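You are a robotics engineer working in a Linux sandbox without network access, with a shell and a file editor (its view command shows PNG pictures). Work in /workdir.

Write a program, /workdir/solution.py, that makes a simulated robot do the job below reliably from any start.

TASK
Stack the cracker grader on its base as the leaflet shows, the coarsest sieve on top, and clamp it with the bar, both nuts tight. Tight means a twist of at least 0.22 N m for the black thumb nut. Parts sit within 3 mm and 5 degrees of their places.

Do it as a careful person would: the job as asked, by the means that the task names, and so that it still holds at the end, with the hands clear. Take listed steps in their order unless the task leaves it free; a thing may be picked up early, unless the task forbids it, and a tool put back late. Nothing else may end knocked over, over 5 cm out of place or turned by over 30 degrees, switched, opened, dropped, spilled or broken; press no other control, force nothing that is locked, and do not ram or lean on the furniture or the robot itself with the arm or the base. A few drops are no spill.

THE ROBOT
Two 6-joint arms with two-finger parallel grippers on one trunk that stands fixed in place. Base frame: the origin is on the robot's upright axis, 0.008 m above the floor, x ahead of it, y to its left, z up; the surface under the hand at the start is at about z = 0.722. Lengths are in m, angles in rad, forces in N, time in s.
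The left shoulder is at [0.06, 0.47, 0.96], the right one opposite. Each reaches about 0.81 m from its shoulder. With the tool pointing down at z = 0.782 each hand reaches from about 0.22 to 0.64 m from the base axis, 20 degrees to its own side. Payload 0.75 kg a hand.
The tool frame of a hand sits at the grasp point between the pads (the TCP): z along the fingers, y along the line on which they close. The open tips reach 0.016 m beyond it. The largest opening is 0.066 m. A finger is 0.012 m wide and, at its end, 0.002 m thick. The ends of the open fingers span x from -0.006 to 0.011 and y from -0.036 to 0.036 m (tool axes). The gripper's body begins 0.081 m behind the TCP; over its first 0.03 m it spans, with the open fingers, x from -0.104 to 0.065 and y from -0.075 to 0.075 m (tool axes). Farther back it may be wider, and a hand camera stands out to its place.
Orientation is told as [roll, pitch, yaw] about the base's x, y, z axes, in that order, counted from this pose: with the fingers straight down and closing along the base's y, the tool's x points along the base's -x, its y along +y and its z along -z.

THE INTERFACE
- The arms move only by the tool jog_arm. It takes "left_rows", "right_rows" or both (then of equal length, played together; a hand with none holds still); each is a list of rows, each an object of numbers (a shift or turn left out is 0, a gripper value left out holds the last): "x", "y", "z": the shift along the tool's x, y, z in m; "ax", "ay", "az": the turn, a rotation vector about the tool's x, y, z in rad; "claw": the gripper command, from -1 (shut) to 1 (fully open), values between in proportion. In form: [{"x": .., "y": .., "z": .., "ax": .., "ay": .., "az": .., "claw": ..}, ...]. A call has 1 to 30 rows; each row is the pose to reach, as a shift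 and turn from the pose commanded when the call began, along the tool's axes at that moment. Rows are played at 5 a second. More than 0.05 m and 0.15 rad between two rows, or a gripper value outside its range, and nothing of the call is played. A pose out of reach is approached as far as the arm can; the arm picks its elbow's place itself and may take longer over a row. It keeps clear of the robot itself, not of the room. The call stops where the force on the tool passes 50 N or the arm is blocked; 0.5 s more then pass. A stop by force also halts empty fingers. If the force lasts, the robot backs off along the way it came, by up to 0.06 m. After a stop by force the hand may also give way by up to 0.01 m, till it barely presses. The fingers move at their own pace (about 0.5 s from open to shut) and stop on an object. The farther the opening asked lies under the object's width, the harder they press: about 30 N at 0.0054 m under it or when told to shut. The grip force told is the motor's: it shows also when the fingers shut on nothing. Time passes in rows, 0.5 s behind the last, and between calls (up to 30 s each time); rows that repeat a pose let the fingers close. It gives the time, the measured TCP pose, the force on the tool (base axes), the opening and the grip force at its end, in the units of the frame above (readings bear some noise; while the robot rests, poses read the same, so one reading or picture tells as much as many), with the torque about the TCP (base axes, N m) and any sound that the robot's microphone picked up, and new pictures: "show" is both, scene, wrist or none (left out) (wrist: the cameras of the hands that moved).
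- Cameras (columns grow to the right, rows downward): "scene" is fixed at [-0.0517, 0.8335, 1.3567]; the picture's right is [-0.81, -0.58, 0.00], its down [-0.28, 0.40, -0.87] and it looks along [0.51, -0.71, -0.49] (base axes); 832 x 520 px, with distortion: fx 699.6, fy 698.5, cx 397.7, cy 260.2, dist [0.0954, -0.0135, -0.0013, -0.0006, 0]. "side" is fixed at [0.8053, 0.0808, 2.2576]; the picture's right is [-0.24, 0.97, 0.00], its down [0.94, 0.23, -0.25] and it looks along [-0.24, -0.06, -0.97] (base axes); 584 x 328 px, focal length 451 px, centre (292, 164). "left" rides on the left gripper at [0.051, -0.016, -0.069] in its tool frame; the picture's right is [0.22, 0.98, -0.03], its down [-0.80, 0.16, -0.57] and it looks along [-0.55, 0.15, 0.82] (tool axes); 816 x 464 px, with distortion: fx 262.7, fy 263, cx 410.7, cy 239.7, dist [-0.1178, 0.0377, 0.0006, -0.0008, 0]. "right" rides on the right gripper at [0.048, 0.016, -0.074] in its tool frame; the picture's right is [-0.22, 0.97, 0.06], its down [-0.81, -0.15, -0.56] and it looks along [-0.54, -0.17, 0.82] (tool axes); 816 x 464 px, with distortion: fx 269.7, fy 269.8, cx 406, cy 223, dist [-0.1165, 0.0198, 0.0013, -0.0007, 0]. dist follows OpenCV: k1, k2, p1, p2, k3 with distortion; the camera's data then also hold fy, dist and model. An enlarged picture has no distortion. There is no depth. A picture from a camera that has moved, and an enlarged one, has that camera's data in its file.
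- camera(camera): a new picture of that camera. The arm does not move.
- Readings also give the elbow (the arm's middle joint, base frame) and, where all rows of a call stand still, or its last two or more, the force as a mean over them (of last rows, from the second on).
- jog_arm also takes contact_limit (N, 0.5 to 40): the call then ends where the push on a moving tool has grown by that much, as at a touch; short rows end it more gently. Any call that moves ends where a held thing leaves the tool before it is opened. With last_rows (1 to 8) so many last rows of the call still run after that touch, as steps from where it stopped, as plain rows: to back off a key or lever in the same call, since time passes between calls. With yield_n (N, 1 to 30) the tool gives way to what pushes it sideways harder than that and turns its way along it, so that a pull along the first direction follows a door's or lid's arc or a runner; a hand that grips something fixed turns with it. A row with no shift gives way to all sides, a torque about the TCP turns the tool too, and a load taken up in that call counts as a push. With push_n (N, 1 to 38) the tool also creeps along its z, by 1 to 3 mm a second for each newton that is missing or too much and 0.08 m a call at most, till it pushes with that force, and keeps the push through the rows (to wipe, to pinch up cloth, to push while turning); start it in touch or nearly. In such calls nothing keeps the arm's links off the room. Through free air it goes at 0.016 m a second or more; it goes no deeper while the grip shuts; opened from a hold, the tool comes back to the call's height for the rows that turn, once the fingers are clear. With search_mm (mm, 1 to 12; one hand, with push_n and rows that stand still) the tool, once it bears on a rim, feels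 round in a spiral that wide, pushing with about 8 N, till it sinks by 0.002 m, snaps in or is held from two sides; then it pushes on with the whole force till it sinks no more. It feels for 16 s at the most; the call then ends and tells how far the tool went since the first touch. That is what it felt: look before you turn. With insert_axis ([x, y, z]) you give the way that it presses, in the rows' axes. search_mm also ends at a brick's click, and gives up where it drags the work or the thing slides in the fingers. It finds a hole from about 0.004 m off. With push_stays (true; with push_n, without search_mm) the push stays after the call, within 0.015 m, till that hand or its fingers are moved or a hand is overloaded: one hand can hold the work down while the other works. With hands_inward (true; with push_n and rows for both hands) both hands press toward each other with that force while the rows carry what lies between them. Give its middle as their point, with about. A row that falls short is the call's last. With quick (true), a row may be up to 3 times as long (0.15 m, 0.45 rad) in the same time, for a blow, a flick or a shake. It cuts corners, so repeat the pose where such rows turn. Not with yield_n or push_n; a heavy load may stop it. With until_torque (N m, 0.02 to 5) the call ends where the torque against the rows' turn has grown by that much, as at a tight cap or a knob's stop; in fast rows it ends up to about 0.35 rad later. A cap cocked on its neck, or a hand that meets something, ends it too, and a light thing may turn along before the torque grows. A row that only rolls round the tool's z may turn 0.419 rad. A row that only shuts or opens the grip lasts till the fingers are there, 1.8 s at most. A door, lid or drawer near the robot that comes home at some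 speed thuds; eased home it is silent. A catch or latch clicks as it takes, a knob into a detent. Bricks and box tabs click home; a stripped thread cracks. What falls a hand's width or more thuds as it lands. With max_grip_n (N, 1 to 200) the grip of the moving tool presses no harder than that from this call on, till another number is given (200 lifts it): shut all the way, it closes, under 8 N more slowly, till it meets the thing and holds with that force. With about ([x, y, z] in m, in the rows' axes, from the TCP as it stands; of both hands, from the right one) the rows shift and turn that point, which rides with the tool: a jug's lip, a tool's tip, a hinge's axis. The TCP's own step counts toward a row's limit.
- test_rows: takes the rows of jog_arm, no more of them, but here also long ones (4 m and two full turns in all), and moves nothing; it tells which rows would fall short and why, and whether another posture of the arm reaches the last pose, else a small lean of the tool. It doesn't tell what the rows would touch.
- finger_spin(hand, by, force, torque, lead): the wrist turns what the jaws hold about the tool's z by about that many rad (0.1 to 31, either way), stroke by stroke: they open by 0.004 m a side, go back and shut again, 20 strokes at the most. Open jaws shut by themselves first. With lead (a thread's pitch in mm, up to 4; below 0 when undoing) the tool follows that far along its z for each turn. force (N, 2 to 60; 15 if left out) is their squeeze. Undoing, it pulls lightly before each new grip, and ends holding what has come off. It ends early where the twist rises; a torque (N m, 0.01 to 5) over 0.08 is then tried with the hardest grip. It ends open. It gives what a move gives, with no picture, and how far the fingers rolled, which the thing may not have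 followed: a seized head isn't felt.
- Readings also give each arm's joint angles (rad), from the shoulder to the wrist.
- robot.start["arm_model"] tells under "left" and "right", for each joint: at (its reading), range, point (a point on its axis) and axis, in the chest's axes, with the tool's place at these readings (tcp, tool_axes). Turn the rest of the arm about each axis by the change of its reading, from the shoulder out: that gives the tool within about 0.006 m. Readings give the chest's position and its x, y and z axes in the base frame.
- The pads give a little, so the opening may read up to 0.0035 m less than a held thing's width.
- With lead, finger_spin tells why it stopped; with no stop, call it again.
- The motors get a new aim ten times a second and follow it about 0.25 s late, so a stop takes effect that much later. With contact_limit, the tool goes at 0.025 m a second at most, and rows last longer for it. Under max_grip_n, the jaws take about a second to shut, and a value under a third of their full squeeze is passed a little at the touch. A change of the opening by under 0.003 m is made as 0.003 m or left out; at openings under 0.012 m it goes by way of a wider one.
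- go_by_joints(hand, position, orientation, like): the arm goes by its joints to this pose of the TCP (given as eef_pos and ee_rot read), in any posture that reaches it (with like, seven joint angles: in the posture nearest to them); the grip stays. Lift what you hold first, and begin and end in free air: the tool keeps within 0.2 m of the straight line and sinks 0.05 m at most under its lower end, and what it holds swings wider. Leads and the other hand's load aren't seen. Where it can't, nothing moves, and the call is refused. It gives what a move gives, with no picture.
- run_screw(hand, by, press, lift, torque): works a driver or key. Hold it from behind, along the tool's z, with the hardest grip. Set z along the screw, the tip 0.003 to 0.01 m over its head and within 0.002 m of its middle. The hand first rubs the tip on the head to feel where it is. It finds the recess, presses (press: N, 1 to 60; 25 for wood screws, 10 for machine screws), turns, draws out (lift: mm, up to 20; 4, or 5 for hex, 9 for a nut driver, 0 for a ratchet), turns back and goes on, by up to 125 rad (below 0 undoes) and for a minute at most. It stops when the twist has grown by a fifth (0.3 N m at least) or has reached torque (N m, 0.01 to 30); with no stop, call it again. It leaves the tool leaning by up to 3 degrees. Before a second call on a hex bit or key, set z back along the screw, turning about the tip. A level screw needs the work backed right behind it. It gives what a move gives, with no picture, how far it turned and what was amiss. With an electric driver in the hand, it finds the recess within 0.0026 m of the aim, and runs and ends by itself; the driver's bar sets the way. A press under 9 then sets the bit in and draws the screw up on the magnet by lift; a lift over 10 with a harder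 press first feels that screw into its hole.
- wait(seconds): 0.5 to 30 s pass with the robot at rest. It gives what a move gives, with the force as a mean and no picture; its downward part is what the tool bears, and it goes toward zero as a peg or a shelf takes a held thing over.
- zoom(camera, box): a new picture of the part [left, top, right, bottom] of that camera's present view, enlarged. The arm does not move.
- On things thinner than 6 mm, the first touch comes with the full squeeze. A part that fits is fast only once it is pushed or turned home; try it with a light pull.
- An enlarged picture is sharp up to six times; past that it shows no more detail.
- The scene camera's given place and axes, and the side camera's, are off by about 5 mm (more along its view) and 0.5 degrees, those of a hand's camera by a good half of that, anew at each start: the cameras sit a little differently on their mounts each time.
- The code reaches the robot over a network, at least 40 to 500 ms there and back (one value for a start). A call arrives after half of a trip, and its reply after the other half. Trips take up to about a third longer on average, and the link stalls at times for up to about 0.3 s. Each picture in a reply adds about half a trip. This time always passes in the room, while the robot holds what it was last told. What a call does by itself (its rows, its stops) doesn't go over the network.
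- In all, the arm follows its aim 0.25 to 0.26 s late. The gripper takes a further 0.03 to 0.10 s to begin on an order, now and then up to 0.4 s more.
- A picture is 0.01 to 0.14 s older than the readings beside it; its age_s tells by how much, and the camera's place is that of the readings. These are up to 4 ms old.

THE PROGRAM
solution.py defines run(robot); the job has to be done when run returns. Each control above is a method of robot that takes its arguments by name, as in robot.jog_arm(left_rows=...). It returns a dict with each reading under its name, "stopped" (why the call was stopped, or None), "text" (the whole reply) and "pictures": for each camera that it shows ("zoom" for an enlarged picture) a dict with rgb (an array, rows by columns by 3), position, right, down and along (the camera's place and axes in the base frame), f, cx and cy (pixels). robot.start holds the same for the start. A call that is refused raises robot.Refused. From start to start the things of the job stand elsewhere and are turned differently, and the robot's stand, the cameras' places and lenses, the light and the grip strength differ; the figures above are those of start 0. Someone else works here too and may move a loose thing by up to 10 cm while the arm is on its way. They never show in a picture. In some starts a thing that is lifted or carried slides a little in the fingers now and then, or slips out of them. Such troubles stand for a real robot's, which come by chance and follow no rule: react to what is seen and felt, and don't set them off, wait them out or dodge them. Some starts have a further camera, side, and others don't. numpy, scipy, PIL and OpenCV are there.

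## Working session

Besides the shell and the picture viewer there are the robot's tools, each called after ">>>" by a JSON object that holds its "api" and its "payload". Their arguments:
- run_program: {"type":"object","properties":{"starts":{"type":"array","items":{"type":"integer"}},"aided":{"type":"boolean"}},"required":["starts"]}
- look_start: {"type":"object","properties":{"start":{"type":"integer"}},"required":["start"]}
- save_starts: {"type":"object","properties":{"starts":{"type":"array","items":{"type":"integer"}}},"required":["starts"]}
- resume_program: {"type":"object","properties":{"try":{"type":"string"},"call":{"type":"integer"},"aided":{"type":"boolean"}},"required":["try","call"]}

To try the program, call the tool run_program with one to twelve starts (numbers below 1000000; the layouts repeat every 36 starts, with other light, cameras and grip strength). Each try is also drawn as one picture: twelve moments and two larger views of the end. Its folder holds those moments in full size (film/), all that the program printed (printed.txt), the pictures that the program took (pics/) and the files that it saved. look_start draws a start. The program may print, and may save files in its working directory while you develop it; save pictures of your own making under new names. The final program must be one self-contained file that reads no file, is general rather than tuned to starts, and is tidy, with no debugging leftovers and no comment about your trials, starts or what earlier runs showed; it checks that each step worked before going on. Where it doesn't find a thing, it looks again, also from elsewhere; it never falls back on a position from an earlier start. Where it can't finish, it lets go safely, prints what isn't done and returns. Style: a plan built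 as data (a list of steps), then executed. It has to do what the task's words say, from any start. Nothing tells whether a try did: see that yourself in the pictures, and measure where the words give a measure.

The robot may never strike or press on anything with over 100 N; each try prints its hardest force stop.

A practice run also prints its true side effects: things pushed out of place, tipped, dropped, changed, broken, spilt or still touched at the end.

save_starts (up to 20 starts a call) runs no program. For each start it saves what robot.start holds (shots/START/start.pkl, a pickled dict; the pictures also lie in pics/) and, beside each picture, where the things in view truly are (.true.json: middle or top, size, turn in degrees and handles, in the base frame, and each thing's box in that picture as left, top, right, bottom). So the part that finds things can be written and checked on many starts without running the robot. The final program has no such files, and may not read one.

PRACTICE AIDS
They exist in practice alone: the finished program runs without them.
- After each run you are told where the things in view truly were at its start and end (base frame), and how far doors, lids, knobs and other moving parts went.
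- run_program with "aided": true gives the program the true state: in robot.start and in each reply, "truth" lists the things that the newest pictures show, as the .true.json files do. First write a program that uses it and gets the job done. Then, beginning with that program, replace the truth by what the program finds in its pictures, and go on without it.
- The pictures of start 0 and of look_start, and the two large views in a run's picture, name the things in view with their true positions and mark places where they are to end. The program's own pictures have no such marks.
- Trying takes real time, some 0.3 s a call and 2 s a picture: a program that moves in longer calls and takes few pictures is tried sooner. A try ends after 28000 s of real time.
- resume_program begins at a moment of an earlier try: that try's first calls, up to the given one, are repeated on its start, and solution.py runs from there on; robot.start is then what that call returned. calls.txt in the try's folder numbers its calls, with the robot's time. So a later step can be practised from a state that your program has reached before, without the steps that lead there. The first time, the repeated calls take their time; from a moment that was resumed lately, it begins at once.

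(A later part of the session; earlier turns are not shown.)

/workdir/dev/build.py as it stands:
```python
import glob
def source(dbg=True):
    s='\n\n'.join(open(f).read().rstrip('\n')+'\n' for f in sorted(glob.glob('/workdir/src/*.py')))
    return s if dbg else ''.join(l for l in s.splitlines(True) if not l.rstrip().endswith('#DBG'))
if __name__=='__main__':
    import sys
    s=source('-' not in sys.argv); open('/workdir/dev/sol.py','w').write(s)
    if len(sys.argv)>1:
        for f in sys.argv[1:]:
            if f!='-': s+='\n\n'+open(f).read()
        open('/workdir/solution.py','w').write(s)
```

```bash
cd /workdir && cat src/k_job* | tail -n +421; cat src/l_plan* src/j_wrench*
```

```text
            again = norm(part.place - self.seat_pose(seat)[:3, 3]) < 5 * MM
            arm = self.lower_onto(part, seat)
            self.let_go(arm, part)
            self.gauge(arm, part, seat, 0)
            self.astray.discard(part)
            if again:
                self.tried.add(part)
        if not self.sits(part, seat):
            raise Trouble(f"the {part.name} does not sit right")
        part.ride_on(self.base)
        part.own = frame(about(Z, yaw_of(part.own)), [*part.own[:2, 3], seat.z * part.scale * MM])
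        LOG('fitted',part.name,TRUE(self.base),STACK(self))#DBG

    def stack(self, layer):
        self.fit(self.layers[layer], LAYER_SEATS[layer])

    def lay_bar(self):
        self.fit(self.bar, BAR_SEAT)

    def put_on_stud(self, nut, x):
        """Note that a nut is on the stud at x, as high as it was seen."""
        nut.ride_on(self.base)
        nut.own = frame(about(Z, yaw_of(nut.own)), [x * nut.scale * MM, 0, nut.own[2, 3]])

    def start_nut(self, x):
        """Set a nut on the stud at x and give it half a turn."""
        seat = Seat(x, NUT_ON_STUD, 1.7)
        spare = [nut for nut in self.nuts if nut.carrier is not self.base]
        nut = self.nut_for.setdefault(x, min(spare, key=lambda nut: norm(nut.place - self.seat_pose(seat)[:3, 3])))
        if nut in self.astray and not nut.carrier:
            self.find_again(nut)
        if nut.carrier or norm((nut.place - self.seat_pose(seat)[:3, 3]) * [1, 1, 0.3]) > 3 * MM:
            arm = self.lower_onto(nut, seat)
            grip = inv(nut.own)
            arm.hold(None)
            self.put_on_stud(nut, x)
            try:
                wrench = Wrench(self.room, arm, nut, raised(grip, -MM))
                wrench.run_down(wrench.turn_left - np.pi)
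            finally:
                nut.ride_on(None)
            self.let_go(arm, nut)
            aside, height, tilt = self.gauge(arm, nut, seat, 0)
            if aside > 2 * MM or tilt > 8 * DEG:
                raise Trouble("the nut has not taken the thread")
        self.put_on_stud(nut, x)
        self.astray.discard(nut)

    def nut_gap(self, x):
        """Look at the base, and see how far the nut at x is above the bar."""
        nut, views = self.nut_for[x], self.measure_base()
        nut.ride_on(None)
        self.astray.add(nut)
        aside, gap, _ = self.compare(nut, Seat(x, NUT_ON_BAR, 0), views)
        if aside > 2 * MM:
            raise Trouble("the nut is not on its stud")
        self.put_on_stud(nut, x)
        self.astray.discard(nut)
        return gap

    def tighten_nut(self, x):
        nut = self.nut_for[x]
        if nut.carrier is not self.base:
            self.start_nut(x)
        if self.base in self.astray:
            self.nut_gap(x)
        moves = []
        for arm in self.arms:
            take = efforts(self.room, arm, nut, nut.pose) + 3 / (sweeps(self.room, arm, nut, nut.pose, grips_on(nut)) + 0.01)
            moves.append(best_move(arm, nut, nut.pose, take, nut.pose, np.zeros_like(take)))
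        _, arm, grip, nut.pose, _ = min(moves, key=score_of)
        self.room.rest(self.room.other(arm))
        self.astray.add(self.base)
        self.reach_for(arm, nut, grip)
        wrench = Wrench(self.room, arm, nut, grip)
        wrench.run_down(4)
        twist = wrench.tighten()
        self.let_go(arm, nut)
        gap = self.nut_gap(x)
        LOG('tightened %.2f gap %.2f left %.1f'%(twist,gap*1000,wrench.turn_left),TRUE(nut),TRUE(self.base))#DBG
        if twist < TIGHT + 0.06 or gap > 1.2 * MM:
            raise Trouble("the nut is not tight on the bar")

    # ---- after trouble, and at the end

    def recover(self):
        """Note what has left the fingers, and free the hands."""
        for arm in self.arms:
            arm.ease()
            if arm.held and not has_in_fingers(arm, arm.held):
                arm.held.pose = frame(shift=[*arm.held.place[:2], self.room.table])
                arm.hold(None)
            if not arm.held:
                arm.open_to(min(arm.opening + 0.012, WIDEST))
            if self.room.clearance(arm, arm.q, arm.opening, arm.held) < 0.02:
                arm.glide(raised(arm.pose, 0.03))

    def withdraw(self):
        self.put_back()
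        for arm in self.arms:
            self.room.travel(arm, on_side(arm, REST))


def feel_down(arm, seat, entry):
    """Lower the held part onto a seat in short steps, each of which also corrects its aim, as far as it goes."""
    part = arm.held
    for height, tries in ((7, 2), (5, 2), (3.5, 3), (2, 5)):
        arm.settle(raised(seat, entry + height * MM), 0.8 * MM, tries)
        LOG('near',height,step_to(raised(seat,entry),part.pose)[:3]*1000)#DBG
    for height in [entry - depth * MM for depth in (0, 2, 4.5, 8, 13, 18) if depth * MM < entry] + [-MM, -1.5 * MM]:
        arm.settle(raised(seat, height), 0.8 * MM, 1)
        LOG('down %.1f'%(height*1000),step_to(seat,part.pose)[:3]*1000)#DBG
        if not 0.3 * MM < part.place[2] - seat[2, 3] < height + 3.5 * MM:
            break
# ---------------------------------------------------------------- the plan

Step = namedtuple("Step", "words action arguments", defaults=[()])
PLAN = [
    Step("calibrate the arms", Job.calibrate),
    Step("find the base", Job.find_base),
    Step("find the parts", Job.find_parts),
    Step("read the sieves' order from the leaflet", Job.read_leaflet),
    Step("measure the base", Job.measure_base, [0.015]),
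    Step("set the pan on the base", Job.stack, [0]),
    Step("set the first sieve on the pan", Job.stack, [1]),
    Step("set the second sieve on the first", Job.stack, [2]),
    Step("set the coarse sieve on top", Job.stack, [3]),
    Step("put the lid on", Job.stack, [4]),
    Step("lay the bar over the studs", Job.lay_bar),
    Step("start the first nut", Job.start_nut, [POST]),
    Step("tighten the first nut", Job.tighten_nut, [POST]),
    Step("start the second nut", Job.start_nut, [-POST]),
    Step("tighten the second nut", Job.tighten_nut, [-POST]),
]
WITHDRAWAL = Step("take the hands away", Job.withdraw)
ATTEMPTS = 5


def carry_out(step, job, robot):
    """Take a step, again after trouble; whether it worked."""
    for attempt in range(ATTEMPTS):
        try:
            step.action(job, *step.arguments)
            return True
        except (Trouble, robot.Refused) as trouble:
            print(f"Trouble at '{step.words}': {trouble}")
            _tb.print_exc(-3,file=_sys.stdout) if 'reach' in str(trouble) or 'way' in str(trouble) else 0#DBG
            with contextlib.suppress(Trouble, robot.Refused):
                job.recover()
    return False


def run(robot):
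    job, left = Job(robot), list(PLAN)
    while left and carry_out(left[0], job, robot):
        left.pop(0)
    if not carry_out(WITHDRAWAL, job, robot):
        left.append(WITHDRAWAL)
    print("Not done: " + "; ".join(step.words for step in left) if left else "The grader is stacked and clamped.")
# ---------------------------------------------------------------- turning a nut

NUT_ON_STUD, NUT_ON_BAR, PITCH = 204.3, 196.0, 1.25
TIGHT, TWIST_AIMED_AT = 0.22, 0.38
LIGHT_SQUEEZE, STEADYING_PRESS = 12, 10


class Wrench:
    """A hand around a nut that rides on the base. It turns the nut in strokes about the stud, so it may lean.

    `turn_left` is how far the nut has still to turn to reach the bar, if it has followed every stroke.
    """

    def __init__(self, room, arm, nut, grip):
        self.room, self.arm, self.nut, self.grip = room, arm, nut, grip
        self.turn_left = (nut.own[2, 3] / nut.scale / MM - NUT_ON_BAR) / PITCH * 2 * np.pi
        self.sweep = sweeps(room, arm, nut, nut.pose, grip[None])[0, 0]
        self.loose = (HANDLES[NUT].width * nut.scale + 10) * MM
        self.angle, self.strokes = 0, 0
        LOG('wrench',arm.name,'sweep',round(self.sweep/DEG),'lean',round(180-tilt_of(arm.pose)/DEG),'left %.1f'%self.turn_left)#DBG
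        if self.sweep < 1.5 * NOTCH:
            raise Trouble(f"the {arm.name} hand has no room to turn the nut")

    def swing(self, angle, opening, speed):
        """Set the fingers and go round to an angle; gives the torque about the stud that holds the hand back."""
        arm, nut = self.arm, self.nut
        if opening and arm.press:
            arm.ease()
        nut.own[2, 3] = (NUT_ON_BAR + max(self.turn_left, 0) / (2 * np.pi) * PITCH) * nut.scale * MM
        angles = np.linspace(self.angle, angle, int(abs(angle - self.angle) / 0.12) + 2)[1:]
        arm.follow(arm.ik(nut.pose @ frame(about(-Z, angles)) @ self.grip), speed, opening > 0, opening)
        self.angle = angle
        force, torque = (arm.reply[arm.name + key] for key in ("_force", "_torque"))
        LOG('swing %.2f left %.1f open %.1f T %.2f'%(angle,self.turn_left,arm.opening*1000,torque[2] + np.cross(arm.pose[:3, 3] - nut.place, force)[2]),step_to(nut.pose,arm.pose@inv(self.grip))[:3]*1000,'Fz',force[2],TRUE(nut),TRUE(nut.carrier))#DBG
        return torque[2] + np.cross(arm.pose[:3, 3] - nut.place, force)[2]

    def go_back(self):
        """Go back for a new grip, and see now and then whether the base has crept."""
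        self.swing(0, self.loose, 1.6)
        self.strokes += 1
        if self.strokes % 6 == 0:
            view = self.room.photo(self.arm, surroundings(self.nut))
            if not recognise(self.nut.carrier, doubt_of(2 * MM, turn=0.01), [view], self.room.things):
                raise Trouble("the nut is not where it was")

    def stroke(self, by, speed, squeeze=FULL_SQUEEZE, press=0):
        """Turn the nut by that much at the most; gives the torque at the end."""
        if self.angle > self.sweep - 0.12:
            self.go_back()
        by = min(by, self.sweep - self.angle)
        self.turn_left -= by
        self.arm.squeeze, self.arm.press = squeeze, press
        try:
            torque = self.swing(self.angle + by, 0, speed)
        finally:
            self.arm.squeeze = FULL_SQUEEZE
        if not has_in_fingers(self.arm, self.nut):
            raise Trouble("the fingers have lost the nut")
        return torque

    def run_down(self, until_left):
        """Turn in long strokes, so lightly that the fingers would slip before the base follows, while the nut runs freely."""
        torques = []
        while self.turn_left > until_left + 0.1:
            torques.append(self.stroke(self.turn_left - until_left, 1.3, LIGHT_SQUEEZE))
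            if torques[-1] > np.median(torques) + 0.15 and torques[-1] > self.idle_torque() + 0.2:
                break

    def idle_torque(self):
        """What the end of the last stroke takes with open fingers."""
        angle = self.angle
        self.swing(max(angle - 0.25, 0), self.loose, 1)
        return self.swing(angle, self.loose, 1)

    def tighten(self):
        """Turn on in short strokes until the nut is tight, bearing down so that the base stays put; gives the twist."""
        torques, twists, until_left = [], [], min(self.turn_left, 0) - 3
        while twists or self.turn_left > until_left:
            torques.append(self.stroke(0.11 + 0.3 * (TWIST_AIMED_AT - max(twists, default=0)), 1, press=STEADYING_PRESS))
            if twists or len(torques) < 2 or torques[-1] > np.median(torques) + 0.13:
                twist = torques[-1] - self.idle_torque()
                LOG('twist %.2f'%twist)#DBG
                twists = twists + [twist] if twist > 0.18 else []
            if len(twists) > 3 or len(twists) > 1 and np.mean(twists[-2:]) > TWIST_AIMED_AT - 0.05:
                break
        return max(twists, default=0)
```

```bash
cd /workdir && cat src/f_room* src/g_grip*; cat dev/mk dev/sm dev/lg; cat dev/ed.py
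```

```text
# ---------------------------------------------------------------- moving about the room

BOARD = 8 * MM


class Room:
    """The arms, the table's height, the grader's parts and the obstacles. Boards may lie anywhere on the table."""

    def __init__(self, arms, table):
        self.arms, self.table, self.things = arms, table, []
        self.obstacles = [Thing("trunk", Shape(boxes=[(200, 620, 0, 845)]), frame(shift=(-0.02, 0, 0)))]

    def other(self, arm):
        return self.arms[arm is self.arms[0]]

    def clearance(self, arm, postures, opening, without=None, load=None, precise=False):
        """How far the arm, and what it holds at `load` (points in the tool's axes), stays from the table and the things.

        In `precise` work a gap counts the more the nearer it is to the fingertips, and these may go down to the table.
        """
        centres, radii = arm.balls(postures, opening)
        if load is not None:
            centres = np.concatenate([centres, carry(arm.fk(postures), load)], -2)
            radii = np.r_[radii, np.full(len(load), 2 * MM)]
        gaps = centres[..., 2] - self.table - np.where(precise & (radii < 8 * MM), -BOARD, BOARD)
        for thing in self.things + self.obstacles:
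            if thing is not without:
                gaps = np.minimum(gaps, thing.distance(centres))
        return ((gaps - radii) * (np.maximum(12 * MM / radii, 1) if precise else 1)).min(-1)

    def apart(self, arm, postures):
        """How far the arm, with what it holds, stays from the other one, less a margin."""
        centres, radii = arm.balls(postures, WIDEST)
        centres, radii = centres[..., ::2, :], radii[::2]
        if arm.held:
            centres = np.concatenate([centres, carry(arm.fk(postures), arm.held.own[None, :3, 3])], -2)
            radii = np.r_[radii, arm.held.radius]
        theirs = zip(*self.other(arm).balls(self.other(arm).q, WIDEST))
        return np.min([(norm(centres - centre) - radii).min(-1) - radius for centre, radius in theirs], 0) - 0.03

    def rest(self, arm):
        if norm(arm.q - on_side(arm, REST)) > 0.2:
            self.go(arm, on_side(arm, REST))

    def travel(self, arm, goal):
        """Go to a posture; the other arm makes way where it has to."""
        if arm.slack(goal) < -0.1:
            raise Trouble(f"the {arm.name} arm cannot reach")
        if not self.other(arm).held and self.apart(arm, np.linspace(arm.q, goal, 12)[3:]).min() < 0.015:
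            self.rest(self.other(arm))
        self.go(arm, goal)

    def go(self, arm, goal):
        """Go to a posture by a short way that keeps well clear of everything, slowly where it is narrow."""
        load = None if arm.held is None else carry(inv(arm.pose), arm.held.outline[::3])

        def gaps(postures):
            return np.minimum(self.clearance(arm, postures, arm.opening, arm.held, load), self.apart(arm, postures))

        ends = np.array([arm.q, goal])
        tools, end_gaps = arm.fk(ends), gaps(ends)

        def risks(postures):
            away = np.array([norm(step_to(tool, arm.fk(postures)) * [1, 1, 1, 0.1, 0.1, 0.1]) for tool in tools])
            least = np.minimum(8 * MM, np.min(end_gaps[:, None] - 1.5 * MM + 0.05 * away, 0))
            gap = gaps(postures)
            return np.where(gap > least, 1 + 8 * np.maximum(1 - gap / 0.035, 0) ** 2, np.inf)

        random = np.random.default_rng(0)
        shifts = np.vstack([np.outer([0.02, 0.045, 0.08, 0.12, 0.17, 0.23], Z), 0.11 * heading(np.arange(16) * np.pi / 8)])
        mixed = ends[0] + random.uniform(-0.1, 1.1, (120, 1)) * (ends[1] - ends[0]) + [0, -0.15, 0.05, 0, 0, 0]
        mixed += random.normal(size=mixed.shape) * [0.2, 0.25, 0.25, 0.1, 0.2, 0.2] * random.uniform(0.2, 1.3, (120, 1))
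        nodes = np.vstack([arm.ik(frame(shift=shifts) @ tool) for tool in tools] + [mixed])
        nodes = np.vstack([ends, nodes[(arm.slack(nodes) > 0) & np.isfinite(risks(nodes))]])
        costs = norm((nodes[:, None] - nodes) * [1, 1, 0.7, 0.4, 0.4, 0.2]) + 0.03

        def stretch(a, b):
            return np.linspace(nodes[a], nodes[b], int(norm((nodes[a] - nodes[b]) * [1, 1, 1, 0.5, 0.5, 0.25]) / 0.02) + 2)[1:]

        checked = set()
        while True:
            lengths, before = dijkstra(costs, indices=0, return_predecessors=True)
            if np.isinf(lengths[1]):
                raise Trouble(f"there is no free way for the {arm.name} arm")
            path = [1]
            while path[0]:
                path.insert(0, before[path[0]])
            legs = list(zip(path, path[1:]))
            if checked.issuperset(legs):
                break
            for leg in set(legs) - checked:
                costs[leg] *= 0.6 * risks(stretch(*leg)).mean()
                checked.add(leg)
        way = np.vstack([stretch(*leg) for leg in legs])
        arm.follow(way, np.clip(ndimage.minimum_filter1d(gaps(way), 5) / 0.035, 0.25, 1.0 if arm.held else 1.3))

    def vantage(self, arm, points, distance, elevation, own=None, unlike=(), facing=np.zeros(3)):
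        """A free posture from which the camera sees the points well, from the side they are `facing`,
        and not along the lines of sight `unlike`."""
        middle = points.mean(0)
        bearing, rise, reach = grid(np.arange(0, 360, 15) * DEG, np.clip(elevation + np.array([-0.2, 0, 0.2, 0.45]), -0.3, 1.5),
                                    distance * np.array([1, 1.3, 1.7, 2.3])).T
        lines = heading(bearing) * np.cos(rise)[:, None] + Z * np.sin(rise)[:, None]
        eyes = middle + reach[:, None] * lines
        postures = arm.ik(looking(arm, eyes[:, None], middle, np.arange(-180, 180, 30) * DEG))
        costs = 0.04 * norm(postures - arm.q) + (abs(rise - elevation) + np.log(reach / distance) - 2 * lines @ facing)[:, None]
        for line in unlike:
            costs += 1.5 * (lines @ unit(line))[:, None] ** 4
        usable = (arm.slack(postures) > 0.05) & (abs(postures[..., 3]) < 1.6)
        usable[usable] = np.minimum(self.clearance(arm, postures[usable], arm.opening), self.apart(arm, postures[usable])) > 0.03
        costs[~usable] = np.inf
        balls = [self.other(arm).balls(self.other(arm).q, self.other(arm).opening)]
        best, choice = np.inf, None
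        for index in np.argsort(costs.min(1)):
            if costs[index].min() >= best:
                break
            cost = costs[index].min() + 2.5 * hidden_by(self.things + self.obstacles, balls, eyes[index], points, own).mean()
            if cost < best:
                best, choice = cost, postures[index, costs[index].argmin()]
        if choice is None:
            raise Trouble(f"the {arm.name} hand has no place to look from")
        return choice

    def look(self, arms, points, distance, elevation, own=None, unlike=()):
        """An enlarged picture of the points by each of the arms, each from another side."""
        views = []
        for arm in arms:
            lines = [view.pose[:3, 3] - points.mean(0) for view in [*unlike, *views]]
            self.travel(arm, self.vantage(arm, points, distance, elevation, own, lines))
            views.append(self.photo(arm, points))
        return views

    def photo(self, arm, points=None):
        """A new picture from the hand's camera, enlarged around `points` if any are given."""
        balls = [self.other(arm).balls(self.other(arm).q, self.other(arm).opening)]
        if points is None:
            return View(arm, arm.robot.camera(camera=arm.name)["pictures"][arm.name], balls)
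        whole = View(arm, arm.robot.start["pictures"][arm.name])
        pixels = whole.lens(carry(inv(arm.pose @ arm.mount), points + 0.012 * unit(points - points.mean(0))))
        low = np.clip(pixels.min(0) - 4, 0, whole.size - 60)
        high = np.clip(pixels.max(0) + 4, low + 40, whole.size)
        return View(arm, arm.robot.zoom(camera=arm.name, box=[int(v) for v in (*low, *high)])["pictures"]["zoom"], balls)
# ---------------------------------------------------------------- choosing grips

# How the fingers take each shape, closing along its y (mm): where, between which heights, how wide
# it is there and how far they open around it.
Handle = namedtuple("Handle", "xs y low top width opening")
BY_THE_WALL = Handle([0], 61.2, 17, 35, 3, 28)
HANDLES = {PAN: BY_THE_WALL, SIEVE: BY_THE_WALL, LID: Handle([0], 0, 13, 24, 30, 50),
           BAR: Handle([-44, -22, 0, 22, 44], 0, 3, 11, 26, 44), NUT: Handle([0], 0, 3, 12, 29.5, 46)}
LEANS = np.arange(-52.5, 53, 7.5) * DEG
NOTCH = 10 * DEG
HOVER = 0.04

Move = namedtuple("Move", "effort arm grip start goal")


def grips_on(thing):
    """The tool's poses in the thing's frame, for every place and lean and either way round."""
    handle = HANDLES[thing.shape]
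    x, lean, flip = grid(handle.xs, LEANS, (0, np.pi)).T
    z = handle.low + 6.5 * abs(np.sin(lean))
    tips = np.c_[x + (z - handle.top) * np.tan(lean), np.full(len(z), handle.y), z] * thing.scale * MM
    return frame(about(Y, lean) @ about(Z, flip) @ FINGERS_DOWN, tips) @ frame(shift=-FINGERTIP)


def has_in_fingers(arm, thing):
    width = HANDLES[thing.shape].width * thing.scale * MM
    return max(width - 5 * MM, 0.6 * MM) < arm.opening < width + 6 * MM


def alike(thing, pose):
    """The poses in which a thing looks the same as in this one, turned clockwise by one notch after another."""
    return pose @ frame(about(-Z, np.arange(0, 6.28, NOTCH if thing.shape.round else np.pi)))


def efforts(room, arm, thing, pose, height=HOVER, grips=None):
    """How awkward each grip is at each alike pose, when it is reached from `height` above; inf where it cannot be done."""
    tools = alike(thing, pose) @ (grips_on(thing) if grips is None else grips)[:, None]
    postures = arm.ik(raised(tools, np.linspace(0, height, int(height / 0.025) + 2)[:, None, None]))
    slack = arm.slack(postures).min(0)
    usable = (slack > 0) & (np.ptp(postures, axis=0).max(-1) < 1)
    gaps = np.zeros(slack.shape)
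    gaps[usable] = room.clearance(arm, postures[:, usable], HANDLES[thing.shape].opening * MM, thing, precise=True).min(0)
    effort = 3 * np.maximum(0.5 - slack, 0) ** 2 + 0.15 * abs(postures[0, ..., 3]) + 3 * np.maximum(1 - gaps / 0.02, 0) ** 2
    return np.where(gaps > 3 * MM, effort, np.inf)


def sweeps(room, arm, nut, pose, grips):
    """How far each grip can turn a nut clockwise from each alike pose."""
    postures = arm.ik(alike(nut, pose) @ grips[:, None])
    easy = efforts(room, arm, nut, raised(pose, -4 * MM), 6 * MM, raised(grips, 4 * MM)) < 1.7
    onward = easy & np.roll(easy, -1, 1) & (abs(np.roll(postures, -1, 1) - postures).max(-1) < 0.4)
    return NOTCH * np.cumprod([np.roll(onward, -count, 1) for count in range(28)], 0).sum(0)


def best_move(arm, thing, start, take, goal, put):
    """The easiest grip for taking a thing at `start` and putting it at `goal`, given the efforts at both."""
    grips = grips_on(thing)
    total = take.min(1) + put.min(1) + 1.5 * (np.pi - tilt_of(grips)) ** 2 + 400 * carry(grips, FINGERTIP)[:, 0] ** 2
    best = total.argmin()
    return Move(total[best], arm, grips[best], alike(thing, start)[take[best].argmin()], alike(thing, goal)[put[best].argmin()])
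#!/bin/bash
# mk [run step]  -> solution.py with harness; prints the call to resume from
cd /workdir; python3 dev/build.py dev/rec.py dev/tools.py dev/dbg.py
if [ -n "$1" ]; then n=$(grep "^STEP $2 " runs/$1/log.txt | awk '{print $(NF-3)}'); sed -i "s/^RESUME=None/RESUME=('$1',$2,$n)/" solution.py; echo resume $1 call $n; fi
python3 -m py_compile solution.py
#!/bin/bash
# sm NNN : summary of a batch
for d in /workdir/runs/$1_*; do echo "== $(basename $d) $(tail -1 $d/calls.txt | cut -d' ' -f1-3) $(grep 'real time' $d/log.txt | cut -d. -f1)"; grep -E "^Trouble|Error|GAVE|tightened|\[call|relay\?|wrench" $d/log.txt | sed -E 's/ +/ /g; s/\[ /[/g' | cut -c1-${2:-170} | head -${3:-14}; grep " base \[" $d/log.txt | grep -v gauge| tail -1 | sed -E 's/.*T\(/  end T(/'; done
#!/bin/bash
d=$(ls -d /workdir/runs/$1* | tail -1); grep -v -E "\[0. 0. 0. 0. 0. 0. 0.\]|^settle" $d/log.txt | sed -E 's/ +/ /g; s/\[ /[/g'; tail -1 $d/calls.txt
def sub(f,*pairs):
    p='/workdir/src/'+f+('' if f.endswith('.py') else '.py'); s=open(p).read()
    for a,b in zip(pairs[::2],pairs[1::2]):
        assert a in s,(f,a); s=s.replace(a,b)
    open(p,'w').write(s)
def cut(f,a,b,new):
    p='/workdir/src/'+f+('' if f.endswith('.py') else '.py'); s=open(p).read(); i=s.index(a); j=s.index(b,i) if b else len(s)
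    open(p,'w').write(s[:i]+new+s[j:])
```

```bash
cd /workdir && cat dev/dbg.py dev/rec.py dev/tools.py | cut -c1-260; cat dev/t22.py | cut -c1-240; cat dev/off.py | cut -c1-200
```

```text
_R=[None]; _DN=[0]
def LOG(*a):
    r=_R[0]; s=' '.join(np.array2string(x,precision=1,separator=' ',sign='-') if isinstance(x,np.ndarray) and abs(x).max()>1.001 else str(x) for x in a)
    print(' ',r.n if r else 0,round(r.last['time']) if r else 0,' '.join(s.split()).replace('[ ','['))
def TRUE(t):
    r=_R[0]
    if not r or not r.truth: return ''
    key={'base':'grader base'}.get(t.name,t.name); c=[x for x in r.truth if key in x['name'] and 'yaw' in x]
    if not c: return 'T?'
    x=min(c,key=lambda x:norm(np.array(x['centre'])-t.place)); return 'T(%d %d %d y%d t%d%s)'%(*np.round(np.array(x['centre'])*1000),x['yaw'],x['tilt'],' s%.3f'%(sum(x['size'])/.556) if t.name=='base' else '')
def DRAW(views,movers,things):
    if len(views)>4: return
    _DN[0]+=1; ims=[cv2.resize(draw(v,movers,things),(816,460)) for v in views]
    cv2.imwrite(f'd{_R[0].n:04d}_{_DN[0]:03d}.jpg',np.hstack(ims),[1,85])
def _steps(job,robot,first):
    for i in range(first,len(PLAN)):
        print('STEP',i,PLAN[i].words,robot.n,round(robot.last['time']),'cpu',round(_time.process_time()))
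        if i>=3:
            sv=job.survey; job.survey=[]; save(job,f'step{i}.pkl'); job.survey=sv
        if not carry_out(PLAN[i],job,robot): print('GAVE UP'); break
    else: print('DONE',robot.n,round(robot.last['time']))
    carry_out(WITHDRAWAL,job,robot)
RESUME=None
@harness
def run(robot):
    if RESUME:
        d=f'/workdir/runs/{RESUME[0]}/'; _R[0]=robot=Recorder(robot,_pk.load(open(d+'rec.pkl','rb'))); robot.n=RESUME[2]
        _steps(restore(d+f'step{RESUME[1]}.pkl',robot),robot,RESUME[1])
    else:
        _R[0]=robot=Recorder(robot); _steps(Job(robot),robot,0)
def NOTE(*a):
    with open('notes.pkl','ab') as f: _pk.dump((_R[0].n,)+a,f)
def _true(t):
    r=_R[0]; key={'base':'grader base'}.get(t.name,t.name); c=[x for x in r.truth or [] if key in x['name'] and 'yaw' in x and 'mailer' not in x['name']]
    return min(c,key=lambda x:norm(np.array(x['centre'])-t.place)) if c else None
def MISS(part,base,seat):
    p,b=_true(part),_true(base)
    if not(p and b): return ''
    s=sum(b['size'])/.556; h=heading(np.array(b['yaw']*DEG)); h=h*np.sign(h@base.pose[:3,0])
    return 'TM(%.0f %.0f %.1f t%d)'%(*((np.array(p['centre'])-b['centre'])*1000-h*seat.x*s-Z*(seat.z+part.shape.height*500-103)*s),p['tilt'])
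def STACK(job):
    b=_true(job.base); o=''
    for t in job.layers+[job.bar]:
        if t.carrier is job.base:
            p=_true(t); o+=' %s(%.1f %.1f'%(t.name[0],*(job.base.pose[:2,:2]@t.own[:2,3]*1000))+('|%.0f %.0f)'%tuple((np.array(p['centre'])-b['centre'])[:2]*1000) if p and b else ')')
    return o
# ---- development harness
import pickle as _pk, time as _time, sys as _sys, traceback as _tb
np.set_printoptions(precision=2,suppress=True,linewidth=220)
class Recorder:
    def __init__(s,robot,start=None):
        s._r=robot; s.start=start or robot.start; s.Refused=robot.Refused; s.f=open('rec.pkl','wb'); s.n=0; s.truth=robot.start.get('truth'); s.last=robot.start
        _pk.dump(s.start,s.f)
    def __getattr__(s,name):
        def call(**kw):
            try: r=getattr(s._r,name)(**kw)
            except s.Refused as e:
                _pk.dump((name,kw,str(e)),s.f); raise
            s.n+=1
            d=dict(r); d['pictures']={k:{a:b for a,b in p.items() if a!='rgb'} for k,p in (r.get('pictures') or {}).items()}
            _pk.dump((name,kw,d),s.f); s.f.flush()
            if 'truth' in r: s.truth=r['truth']
            if 'time' in r: s.last=r
            odd=[k+': '+str(r[k]) for k in r if name not in('zoom','camera') and not k.startswith(('left','right','chest','time','text','truth','pictures')) and (r[k] or k!='stopped')]
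            if odd: print('   [call',s.n,name,odd,']')
            return r
        return call
    def true(s,name): return [(t['centre'],t['yaw'],t['tilt']) for t in s.truth or [] if name in t['name'] and 'yaw' in t]
def harness(f):
    def run(robot):
        old=_sys.stdout; _sys.stdout=open('log.txt','w',1); t=_time.time()
        try: f(robot)
        except Exception: _tb.print_exc(file=_sys.stdout); print('EXC',file=old)
        print('real time',_time.time()-t,'cpu',_time.process_time())
        _sys.stdout=old
    return run
SH={'grader base':BASE,'crumb pan':PAN,'medium sieve':SIEVE,'fine sieve':SIEVE,'coarse sieve':SIEVE,'grader lid':LID,'clamp bar':BAR,'black thumb nut':NUT}
def true_room(arms,truth):
    b=[t for t in truth if t['name']=='grader base'][0]; sc=(sum(b['size'])/0.556)
    room=Room(arms,b['foot_top_z'][0]+0.008)
    for t in truth:
        if t['name'] in SH:
            sh=SH[t['name']]; room.things.append(Thing(t['name'],sh,frame(about(Z,t['yaw']*DEG),[*t['centre'][:2],(t['centre'][2]+sum(t['foot_top_z']))/3-sh.height*sc/2]),sc))
    return room
import types as _types
class _P(_pk.Pickler):
    def persistent_id(s,o):
        if isinstance(o,Recorder) or type(o).__name__=='Replay': return 'robot'
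        if isinstance(o,type) and globals().get(o.__name__) is o and o.__name__ not in('Rotation',): return o.__name__
        if isinstance(o,Shape):
            for k,v in globals().items():
                if v is o and k.isupper(): return k
def save(o,f): _P(open(f,'wb')).dump(o)
def restore(f,robot):
    class U(_pk.Unpickler):
        def persistent_load(s,i): return robot if i=='robot' else globals()[i]
    return U(open(f,'rb')).load()
def draw(v,ths,allth=None,crop=False,gamma=0.8):
    im=((v.rgb[...,::-1]/255.)**gamma*255).astype(np.uint8).copy();U=[]
    for t in ths:
        for sc in scans_of(t,[v],list(allth or ths),0.002):
            pl,stg=sc.peaks(); good=(stg*np.exp(-.5*(pl/np.hypot(.00025,.8*sc.pixel))**2)).max(1)>0.25
            U.append((v.project(sc.points),good))
    k=1;o=np.zeros(2)
    if crop and U:
        A=np.vstack([u for u,_ in U]);c=(A.min(0)+A.max(0))/2;k=min(4,*(v.size/(np.ptp(A,axis=0)+30)));o=v.size/2-k*c
        im=cv2.warpAffine(im,np.array([[k,0,o[0]],[0,k,o[1]]]),tuple(map(int,v.size)),flags=cv2.INTER_CUBIC)
    for us,good in U:
        for u,g in zip(us*k+o,good): cv2.circle(im,tuple(int(x*16) for x in u),22,(0,255,0) if g else (255,0,255),-1,cv2.LINE_AA,4)
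    return im
def names(room): 
    N={t.name.split()[0] if 'sieve' in t.name else t.name.split()[-1]:t for t in room.things}; N['nut0']=room.things[-2]; return N
from off import *
def tr(k):
    T={}
    for kk in (k,k+36,k+72):
      for f in glob.glob(f'/workdir/shots/{kk}/pics/*.true.json'):
        j=json.load(open(f)); j=j if isinstance(j,list) else j.get('things')
        for t in j:
            if 'centre' in t: T.setdefault((t['name'],round(t['centre'][0]*50+t['centre'][1]*31)),t)
    return list(T.values())
def fake_job(s):
    room=shot_room(s)
    class Rb: start=pickle.load(open(f'/workdir/shots/{s}/start.pkl','rb')); n=0
    job=Job(Rb); job.arms=room.arms; job.room=room; job.things=room.things
    for a in job.arms: a.robot=Rb
    by=lambda n:[t for t in room.things if n in t.name]
    job.base=by('base')[0]; job.layers=[(by(n)+[None])[0] for n in('pan','fine','medium','coarse','lid')]; job.bar=(by('bar')+[None])[0]; job.nuts=by('nut')
    job.ground=list(job.base.at(grid((-90, 90), (-65, 65), [0])))+[t.place for t in room.things]
    room.look=lambda *a,**k:[]
    return job
def chart(views,cells,things):
    return np.full(cells.shape[:2],.3+0j),np.ones(cells.shape[:2],bool)
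if __name__=='__main__':
  os.chdir('/tmp')
  for s in eval(sys.argv[1]):
    job=fake_job(s); out=[]
    if len(sys.argv)>2:
        rs=np.random.default_rng(int(sys.argv[2])+s); F=frame(about(Z,rs.normal()*.03),[rs.normal()*.012,rs.normal()*.015,0])
        for t in job.things+job.room.obstacles[1:]: t.pose=F@t.pose
        job.base.pose=job.base.pose@frame(about(Z,rs.normal()*.15))
    def take(part,move): out[-1]+='%s%d%s/%.1f'%(move.arm.name[0].upper(),round(180-tilt_of(move.grip)/DEG),'x%d'%abs(carry(move.grip,FINGERTIP)[0]*1000) if part.shape is BAR else '',move.effort)
    job.take=take
    def set_down(arm,place): part.pose=place.copy(); part.pose[2,3]-=.007*(place[2,3]<.8); out[-1]+=">" if place[2,3]<.8 else "^"
    job.set_down=set_down
    def ho(part,g,t): out[-1]+="=(%.2f %.2f %.2f)"%tuple(g.goal[:3,3]); take(part,t)
    job.hand_over=ho
    todo=list(zip(job.layers,LAYER_SEATS))+[(job.bar,BAR_SEAT)]+[('n',Seat(x,NUT_ON_STUD,1.7)) for x in(POST,-POST)]
    for part,seat in todo:
        if part=='n':
            spare=[n for n in job.nuts if not n.carrier]
            part=min(spare,key=lambda nut: norm(nut.place - job.seat_pose(seat)[:3, 3])) if spare else None
        if part is None: out.append('?'); continue
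        out.append(part.name.split()[-1 if 'sieve' not in part.name else 0][0]+':')
        try: job.fetch(part,seat)
        except Trouble: out[-1]+='FAIL'
        part.pose=job.seat_pose(seat); part.ride_on(job.base)
        if part.shape is NUT:
            nut=part; moves=[]; sw={}
            for arm in job.arms:
                t = efforts(job.room, arm, nut, nut.pose) + 3 / (sweeps(job.room, arm, nut, nut.pose, grips_on(nut)) + 0.01)
                moves.append(best_move(arm, nut, nut.pose, t, nut.pose, np.zeros_like(t)))
            m=min(moves,key=score_of); out[-1]+='[%s%d/%d]'%(m.arm.name[0].upper(),round(180-tilt_of(m.grip)/DEG),round(sweeps(job.room,m.arm,nut,m.start,m.grip[None])[0,0]/DEG))
            part.pose=job.seat_pose(seat._replace(z=196))
    print('%2d'%s,' '.join(out),flush=True)
import sys,time; sys.path.insert(0,'/workdir/dev')
from replay import *
from mont import mont
import build
exec(build.source()); exec(open('/workdir/dev/rec.py').read()); exec(open('/workdir/dev/tools.py').read())
def rect(t,v,side,r0,r1,z0,z1,k=24,cx=0):
    e=t.local(v.pose[:3,3])/MM-[cx,0,0]; rr=np.arange(r0,r1,1/k); zz=np.arange(z1,z0,-1/k)
    a=np.arctan2(e[1],e[0])+side*np.arccos(rr/norm(e[:2]))
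    P=t.at((heading(a)*rr[:,None])[None]+Z*zz[:,None,None]+[cx,0,0])
    im=((cv2.remap(v.rgb,v.project(P).astype(np.float32),None,cv2.INTER_CUBIC)[...,::-1]/255.)**0.6*255).astype(np.uint8).copy()
    st=1 if k>15 else 2 if k>7 else 5
    for r in range(r0,r1,st):
        for z in range(z0,z1,st): cv2.circle(im,((r-r0)*k,(z1-z)*k),2 if r%5==0 and z%5==0 else 1,(0,255,255),-1)
        if r%(2*st)==0: cv2.putText(im,str(r),((r-r0)*k-8,12),0,.4,(0,0,255))
    for z in range(z0,z1,2*st): cv2.putText(im,str(z),(2,(z1-z)*k+4),0,.4,(0,0,255))
    return im
STARTS=sorted(int(os.path.basename(f)[:-4]) for f in glob.glob('/workdir/cache/*.pkl'))
def cached(s): return restore(f'/workdir/cache/{s}.pkl',None)
def cached(s):
    r=restore(f'/workdir/cache/{s}.pkl',None)
    for v in r[1]: v.free=v.past_fingers(.0015)>0
    return r
def near(truth,p):
    t=min([t for t in truth if t['name'] in SH],key=lambda t:norm(np.array(t['centre'][:2])-p[:2]))
    d=norm(np.array(t['centre'][:2])-p[:2]); return (t['name'].replace('grader ','').replace('black thumb ','')[:7] if d<.02 else '-')
import json
def shot_room(s):
    T={}
    for k in (s,s+36,s+72):
      for f in glob.glob(f'/workdir/shots/{k}/pics/*.true.json'):
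        j=json.load(open(f)); j=j if isinstance(j,list) else j.get('things')
        for t in j:
            if 'centre' in t: T.setdefault((t['name'],round(t['centre'][0]*50+t['centre'][1]*31) if 'nut' in t['name'] else 0),t)
    class Rb: start=pickle.load(open(f'/workdir/shots/{s}/start.pkl','rb'))
    arms=[Arm(Rb,h) for h in('left','right')]
    for a in arms: a.read=on_side(a,REST)
    room=true_room(arms,list(T.values())); room.table-=.008
    for t in T.values():
        if t['name']=='grader leaflet':
            F=frame(about(Z,t['yaw']*DEG),t['centre'])@frame(about(X,60*DEG),[0,-.015,0]); room.obstacles.append(Thing('leaflet',Shape(boxes=[(230,175,-60,0)]),F))
    return room
def DRAW(*a): pass
VERB=os.environ.get('V')
def LOG(*a):
    if VERB: print('   ',*a)
def TRUE(t): return ''
def NOTE(*a): pass
def MISS(*a): return ''
STACK=MISS
```

```bash
cd /workdir && dev/lg 025_start256 | awk '/^STEP 12/,/^STEP 13/' | cut -c1-190 | head -70
```

```text
STEP 12 tighten the first nut 566 905 cpu 148
 571 922 rec base 1 [-0. -1.8 1.6 0. 0. -1.6] out 0.41 match 0.97 pale
 575 926 rec base 1 [-0.22 0.01 -0.21 -0. -0. -0.33] out 0.41 match 0.97 pale
 578 929 around nut [0.2 -0.3 -0.8 1.5 2.7 5.8]
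 578 929 wrench left sweep 70 lean 45 left 42.0
 579 935 swing 1.22 left 40.8 open 28.6 T 0.28 [0.84 0.06 0.31] Fz 0.2 T(555 20 934 y-23 t0) T(511 -49 829 y-122 t0 s0.975)
 580 938 swing 0.00 left 40.8 open 38.6 T -0.36 [-2. 0.1 -3.8] Fz -1.3 T(555 20 934 y-23 t0) T(511 -49 829 y-122 t0 s0.975)
 581 943 swing 1.22 left 39.6 open 27.9 T 0.33 [1.3 0.6 -1.9] Fz -0.3 T(556 20 933 y-96 t0) T(512 -49 829 y-122 t0 s0.975)
 582 947 swing 0.00 left 39.6 open 38.9 T -0.27 [-0.8 0. -3.6] Fz -0.8 T(556 20 933 y-96 t0) T(512 -49 829 y-122 t0 s0.975)
 583 952 swing 1.22 left 38.3 open 28.5 T 0.33 [1.3 1.6 -2.8] Fz -0.9 T(556 20 933 y-166 t0) T(512 -49 829 y-123 t0 s0.975)
 584 955 swing 0.00 left 38.3 open 38.5 T -0.22 [0.3 1. -1.3] Fz -1.8 T(556 20 933 y-166 t0) T(512 -49 829 y-123 t0 s0.975)
 585 960 swing 1.22 left 37.1 open 28.5 T 0.36 [2.5 0.9 0.3] Fz 0.2 T(557 20 933 y123 t0) T(512 -49 829 y-123 t0 s0.975)
 586 964 swing 0.00 left 37.1 open 38.5 T -0.26 [-0.76 -0.86 0.04] Fz -1.5 T(557 20 933 y123 t0) T(512 -49 829 y-123 t0 s0.975)
 587 969 swing 1.22 left 35.9 open 27.9 T 0.36 [3.2 1.7 0.5] Fz -0.1 T(558 19 933 y52 t0) T(513 -49 829 y-123 t0 s0.975)
 588 973 swing 0.00 left 35.9 open 38.9 T -0.24 [-0.18 -0.18 -0.01] Fz -1.2 T(558 19 933 y52 t0) T(513 -49 829 y-123 t0 s0.975)
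 589 977 swing 1.22 left 34.7 open 28.6 T 0.43 [4.3 2.5 1.6] Fz 0.4 T(559 19 932 y-18 t0) T(514 -49 829 y-124 t0 s0.975)
 590 981 swing 0.00 left 34.7 open 38.6 T -0.24 [0.4 0.14 -0.02] Fz -1.3 T(559 19 932 y-19 t0) T(514 -49 829 y-124 t0 s0.975)
 591 981 rec base 1 [3.2 0.2 0. 0. -0. -10.4] out 0.37 match 0.98 pale
 592 986 swing 1.22 left 33.5 open 28.3 T 0.41 [3.1 1.6 1.1] Fz -0.2 T(562 18 932 y-90 t0) T(515 -49 829 y-124 t0 s0.975)
 593 990 swing 0.00 left 33.5 open 38.4 T -0.26 [0.22 -0.1 -0.42] Fz -0.8 T(562 18 932 y-90 t0) T(515 -49 829 y-124 t0 s0.975)
 594 995 swing 1.22 left 32.2 open 27.9 T 0.40 [3. 1.6 -0.2] Fz -0.9 T(562 18 932 y-160 t0) T(515 -49 829 y-124 t0 s0.975)
 595 998 swing 0.00 left 32.2 open 39.0 T -0.24 [0.05 -0.25 0.02] Fz -0.3 T(562 18 932 y-160 t0) T(515 -49 829 y-124 t0 s0.975)
 596 1003 swing 1.22 left 31.0 open 28.6 T 0.42 [3.2 2. 0.2] Fz 0.1 T(562 18 932 y130 t0) T(515 -49 829 y-124 t0 s0.975)
 597 1007 swing 0.00 left 31.0 open 38.6 T -0.28 [0.26 0.6 0.46] Fz -1.2 T(562 18 932 y130 t0) T(515 -49 829 y-124 t0 s0.975)
 598 1012 swing 1.22 left 29.8 open 28.2 T 0.40 [3.5 2.6 0.9] Fz -0.7 T(562 18 931 y59 t0) T(516 -49 829 y-125 t0 s0.975)
 599 1016 swing 0.00 left 29.8 open 38.2 T -0.27 [-0.18 -0.02 0.04] Fz -1.2 T(562 18 931 y59 t0) T(516 -49 829 y-125 t0 s0.975)
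 600 1021 swing 1.22 left 28.6 open 27.9 T 0.45 [4.1 2.8 0.6] Fz -0.2 T(563 18 931 y-8 t0) T(516 -49 829 y-125 t0 s0.975)
 601 1024 swing 0.00 left 28.6 open 38.9 T -0.27 [-0.23 -0.22 0.06] Fz -1.2 T(563 18 931 y-9 t0) T(516 -49 829 y-125 t0 s0.975)
 602 1029 swing 1.22 left 27.3 open 28.6 T 0.44 [4.6 3.4 0.5] Fz 0.0 T(563 18 931 y-78 t0) T(517 -49 829 y-125 t0 s0.975)
 603 1033 swing 0.00 left 27.3 open 38.5 T -0.24 [0.02 -0.48 0.47] Fz -1.1 T(563 18 931 y-79 t0) T(517 -49 829 y-125 t0 s0.975)
 604 1033 rec base 1 [3.6 -0.3 0. 0. 0. -12.3] out 0.36 match 0.98 pale
 605 1038 swing 1.22 left 26.1 open 28.3 T 0.43 [3.9 3.3 0.9] Fz 0.6 T(567 17 931 y-150 t0) T(519 -49 829 y-126 t0 s0.975)
 606 1042 swing 0.00 left 26.1 open 38.4 T -0.21 [0.76 0.03 0.2 ] Fz -2.4 T(567 17 931 y-151 t0) T(519 -49 829 y-126 t0 s0.975)
 607 1047 swing 1.22 left 24.9 open 27.9 T 0.43 [4.1 2.3 1.4] Fz -0.9 T(567 18 931 y142 t0) T(519 -48 829 y-126 t0 s0.975)
 608 1050 swing 0.00 left 24.9 open 38.9 T -0.25 [-0.33 0.76 -0.68] Fz -0.7 T(567 18 931 y142 t0) T(519 -48 829 y-126 t0 s0.975)
 609 1055 swing 1.22 left 23.7 open 28.5 T 0.43 [4.2 3. 1.3] Fz -0.7 T(567 18 930 y72 t0) T(519 -48 829 y-126 t0 s0.975)
 610 1059 swing 0.00 left 23.7 open 38.4 T -0.25 [-0.58 0.19 -0.59] Fz -0.6 T(567 18 930 y72 t0) T(519 -48 829 y-126 t0 s0.975)
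 611 1064 swing 1.22 left 22.5 open 28.3 T 0.47 [5.1 3.6 1.2] Fz -0.6 T(568 18 930 y1 t0) T(520 -48 829 y-126 t0 s0.975)
 612 1068 swing 0.00 left 22.5 open 38.4 T -0.27 [-0.49 -0.59 -0.14] Fz -1.2 T(568 18 930 y0 t0) T(520 -48 829 y-126 t0 s0.975)
 613 1073 swing 1.22 left 21.2 open 27.9 T 0.48 [6.5 4.1 0.5] Fz -0.1 T(570 18 930 y-69 t0) T(521 -47 829 y-127 t0 s0.975)
 614 1076 swing 0.00 left 21.2 open 38.9 T -0.27 [-0.11 0.72 -0.55] Fz -0.5 T(570 18 930 y-69 t0) T(521 -47 829 y-127 t0 s0.975)
 615 1081 swing 1.22 left 20.0 open 28.3 T 0.50 [7.2 6.1 1.1] Fz -0.8 T(570 18 930 y-138 t0) T(521 -47 829 y-127 t0 s0.975)
 616 1085 swing 0.00 left 20.0 open 38.4 T -0.21 [1.4 -0.3 0.9] Fz -1.2 T(570 18 930 y-137 t0) T(521 -47 829 y-127 t0 s0.975)
 617 1085 rec base 1 [5.2 -0.1 0. 0. 0. -22. ] out 0.29 match 0.96 pale
 618 1091 swing 1.22 left 18.8 open 28.5 T 0.39 [6. 3.3 1.8] Fz 0.1 T(575 17 929 y152 t0) T(524 -47 829 y-129 t0 s0.975)
 619 1095 swing 0.00 left 18.8 open 38.5 T -0.30 [0. 0.2 1.2] Fz -1.6 T(575 17 929 y152 t0) T(524 -47 829 y-129 t0 s0.975)
 620 1100 swing 1.22 left 17.6 open 27.8 T -0.27 [6.6 3.9 1.6] Fz 10.6 T(576 17 929 y82 t0) T(525 -47 829 y-129 t0 s0.975)
 621 1104 swing 0.00 left 17.6 open 38.7 T -0.27 [-0.37 -0.47 -0.59] Fz -0.8 T(576 17 929 y82 t0) T(525 -47 829 y-129 t0 s0.975)
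 622 1109 swing 1.22 left 16.4 open 27.9 T -0.06 [7.5 5.2 0.6] Fz 4.3 T(577 16 929 y17 t0) T(525 -47 829 y-129 t0 s0.975)
 623 1113 swing 0.00 left 16.4 open 38.9 T -0.28 [-1. 0.9 -1.6] Fz -0.9 T(577 16 929 y19 t0) T(525 -47 829 y-129 t0 s0.975)
 624 1118 swing 1.22 left 15.1 open 27.6 T 0.63 [8.7 6.6 -1.9] Fz 0.9 T(579 16 929 y-47 t0) T(527 -47 829 y-130 t0 s0.975)
 625 1120 swing 0.97 left 15.1 open 38.9 T -0.32 [2.6 1.9 -6.2] Fz -2.2 T(579 16 929 y-47 t0) T(527 -47 829 y-130 t0 s0.975)
 626 1122 swing 1.22 left 15.1 open 39.0 T 0.48 [4.1 4.4 4.4] Fz -1.5 T(579 16 929 y-47 t0) T(527 -47 829 y-130 t0 s0.975)
 627 1125 swing 0.00 left 15.1 open 38.6 T -0.38 [-3.3 -3.2 -1.5] Fz -1.5 T(579 16 929 y-17 t0) T(527 -47 829 y-130 t0 s0.975)
 628 1131 swing 1.22 left 13.9 open 26.3 T 0.62 [10.6 8.7 0.7] Fz -0.3 T(581 15 929 y-83 t0) T(528 -47 829 y-130 t0 s0.975)
 629 1133 swing 0.97 left 13.9 open 38.5 T -0.35 [3.9 3.1 -6.5] Fz -3.1 T(581 15 929 y-79 t0) T(528 -47 829 y-130 t0 s0.975)
 630 1134 swing 1.22 left 13.9 open 38.2 T 0.09 [-0.4 -3.2 10.2] Fz 5.7 T(581 16 929 y-79 t0) T(528 -47 829 y-130 t0 s0.975)
 631 1138 swing 0.00 left 13.9 open 37.3 T -0.53 [-4.5 -10.4 11.6] Fz 3.6 T(571 24 932 y-33 t4) T(523 -43 833 y-130 t4 s0.975)
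 632 1140 swing 0.22 left 13.7 open 8.8 T 0.19 [-1.7 -1.8 8.8] Fz 12.5 T(573 23 929 y-38 t0) T(524 -43 829 y-127 t0 s0.975)
Trouble at 'tighten the first nut': the fingers have lost the nut
 644 1164 rec base 3 [1.5 8.1 -0.2 0.2 -0.7 -37.1] out 0.15 match 0.94 pale
 644 1164 base [525. -47.8 736.1] [-0.42 0.14] 52.6 0.9693 T(524 -43 829 y-127 t0 s0.975) p(-0.2 0.6|0 1) m(0.0 0.7|0 1) f(-0.0 0.2|0 0) c(-0.3 -0.5|0 0) l(-0.1 -1.0|0 -1) b(0.1 0.9|0 1)
 644 1164 gauge nut 0.14 base [0.26 -0.05 0.56 0.2 ] miss [-0.4 -0.1 1.7 -1.6 -36.9] TM(-0 0 3.0 t0)
 644 1164 gauge nut 0.48 base [0.31 -0.04 0.63 0.08] miss [-9.1 0.5 2.4 -122.8 11. ] TM(-0 0 3.0 t0)
Trouble at 'tighten the first nut': the nut and the base are not seen where they should be
 657 1194 rec nut 3 [0.1 -1.8 1. 2.4 0.9 0. ] out 0.39 match 0.98 black
 665 1218 rec base 3 [-0.3 -0. -0.6 -1.2 0.5 0.8] out 0.27 match 0.95 pale
 665 1218 base [524.7 -47.8 735.5] [-0.39 0.21] 52.7 0.9693 T(524 -43 829 y-127 t0 s0.975) p(-0.1 0.6|0 1) m(0.0 0.6|0 1) f(-0.1 0.1|0 0) c(-0.3 -0.7|0 0) l(-0.1 -1.3|0 -1) b(0.5 1.1|0 1)
 665 1218 gauge nut 0.93 base [0.25 -0.11 0.43 0.77] miss [-0.1 -0.2 3.2 2.1 3.2] TM(-0 0 3.0 t0)
 670 1236 rec base 1 [-0.4 -1.4 0.8 0. -0. 0.3] out 0.41 match 0.94 pale
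```

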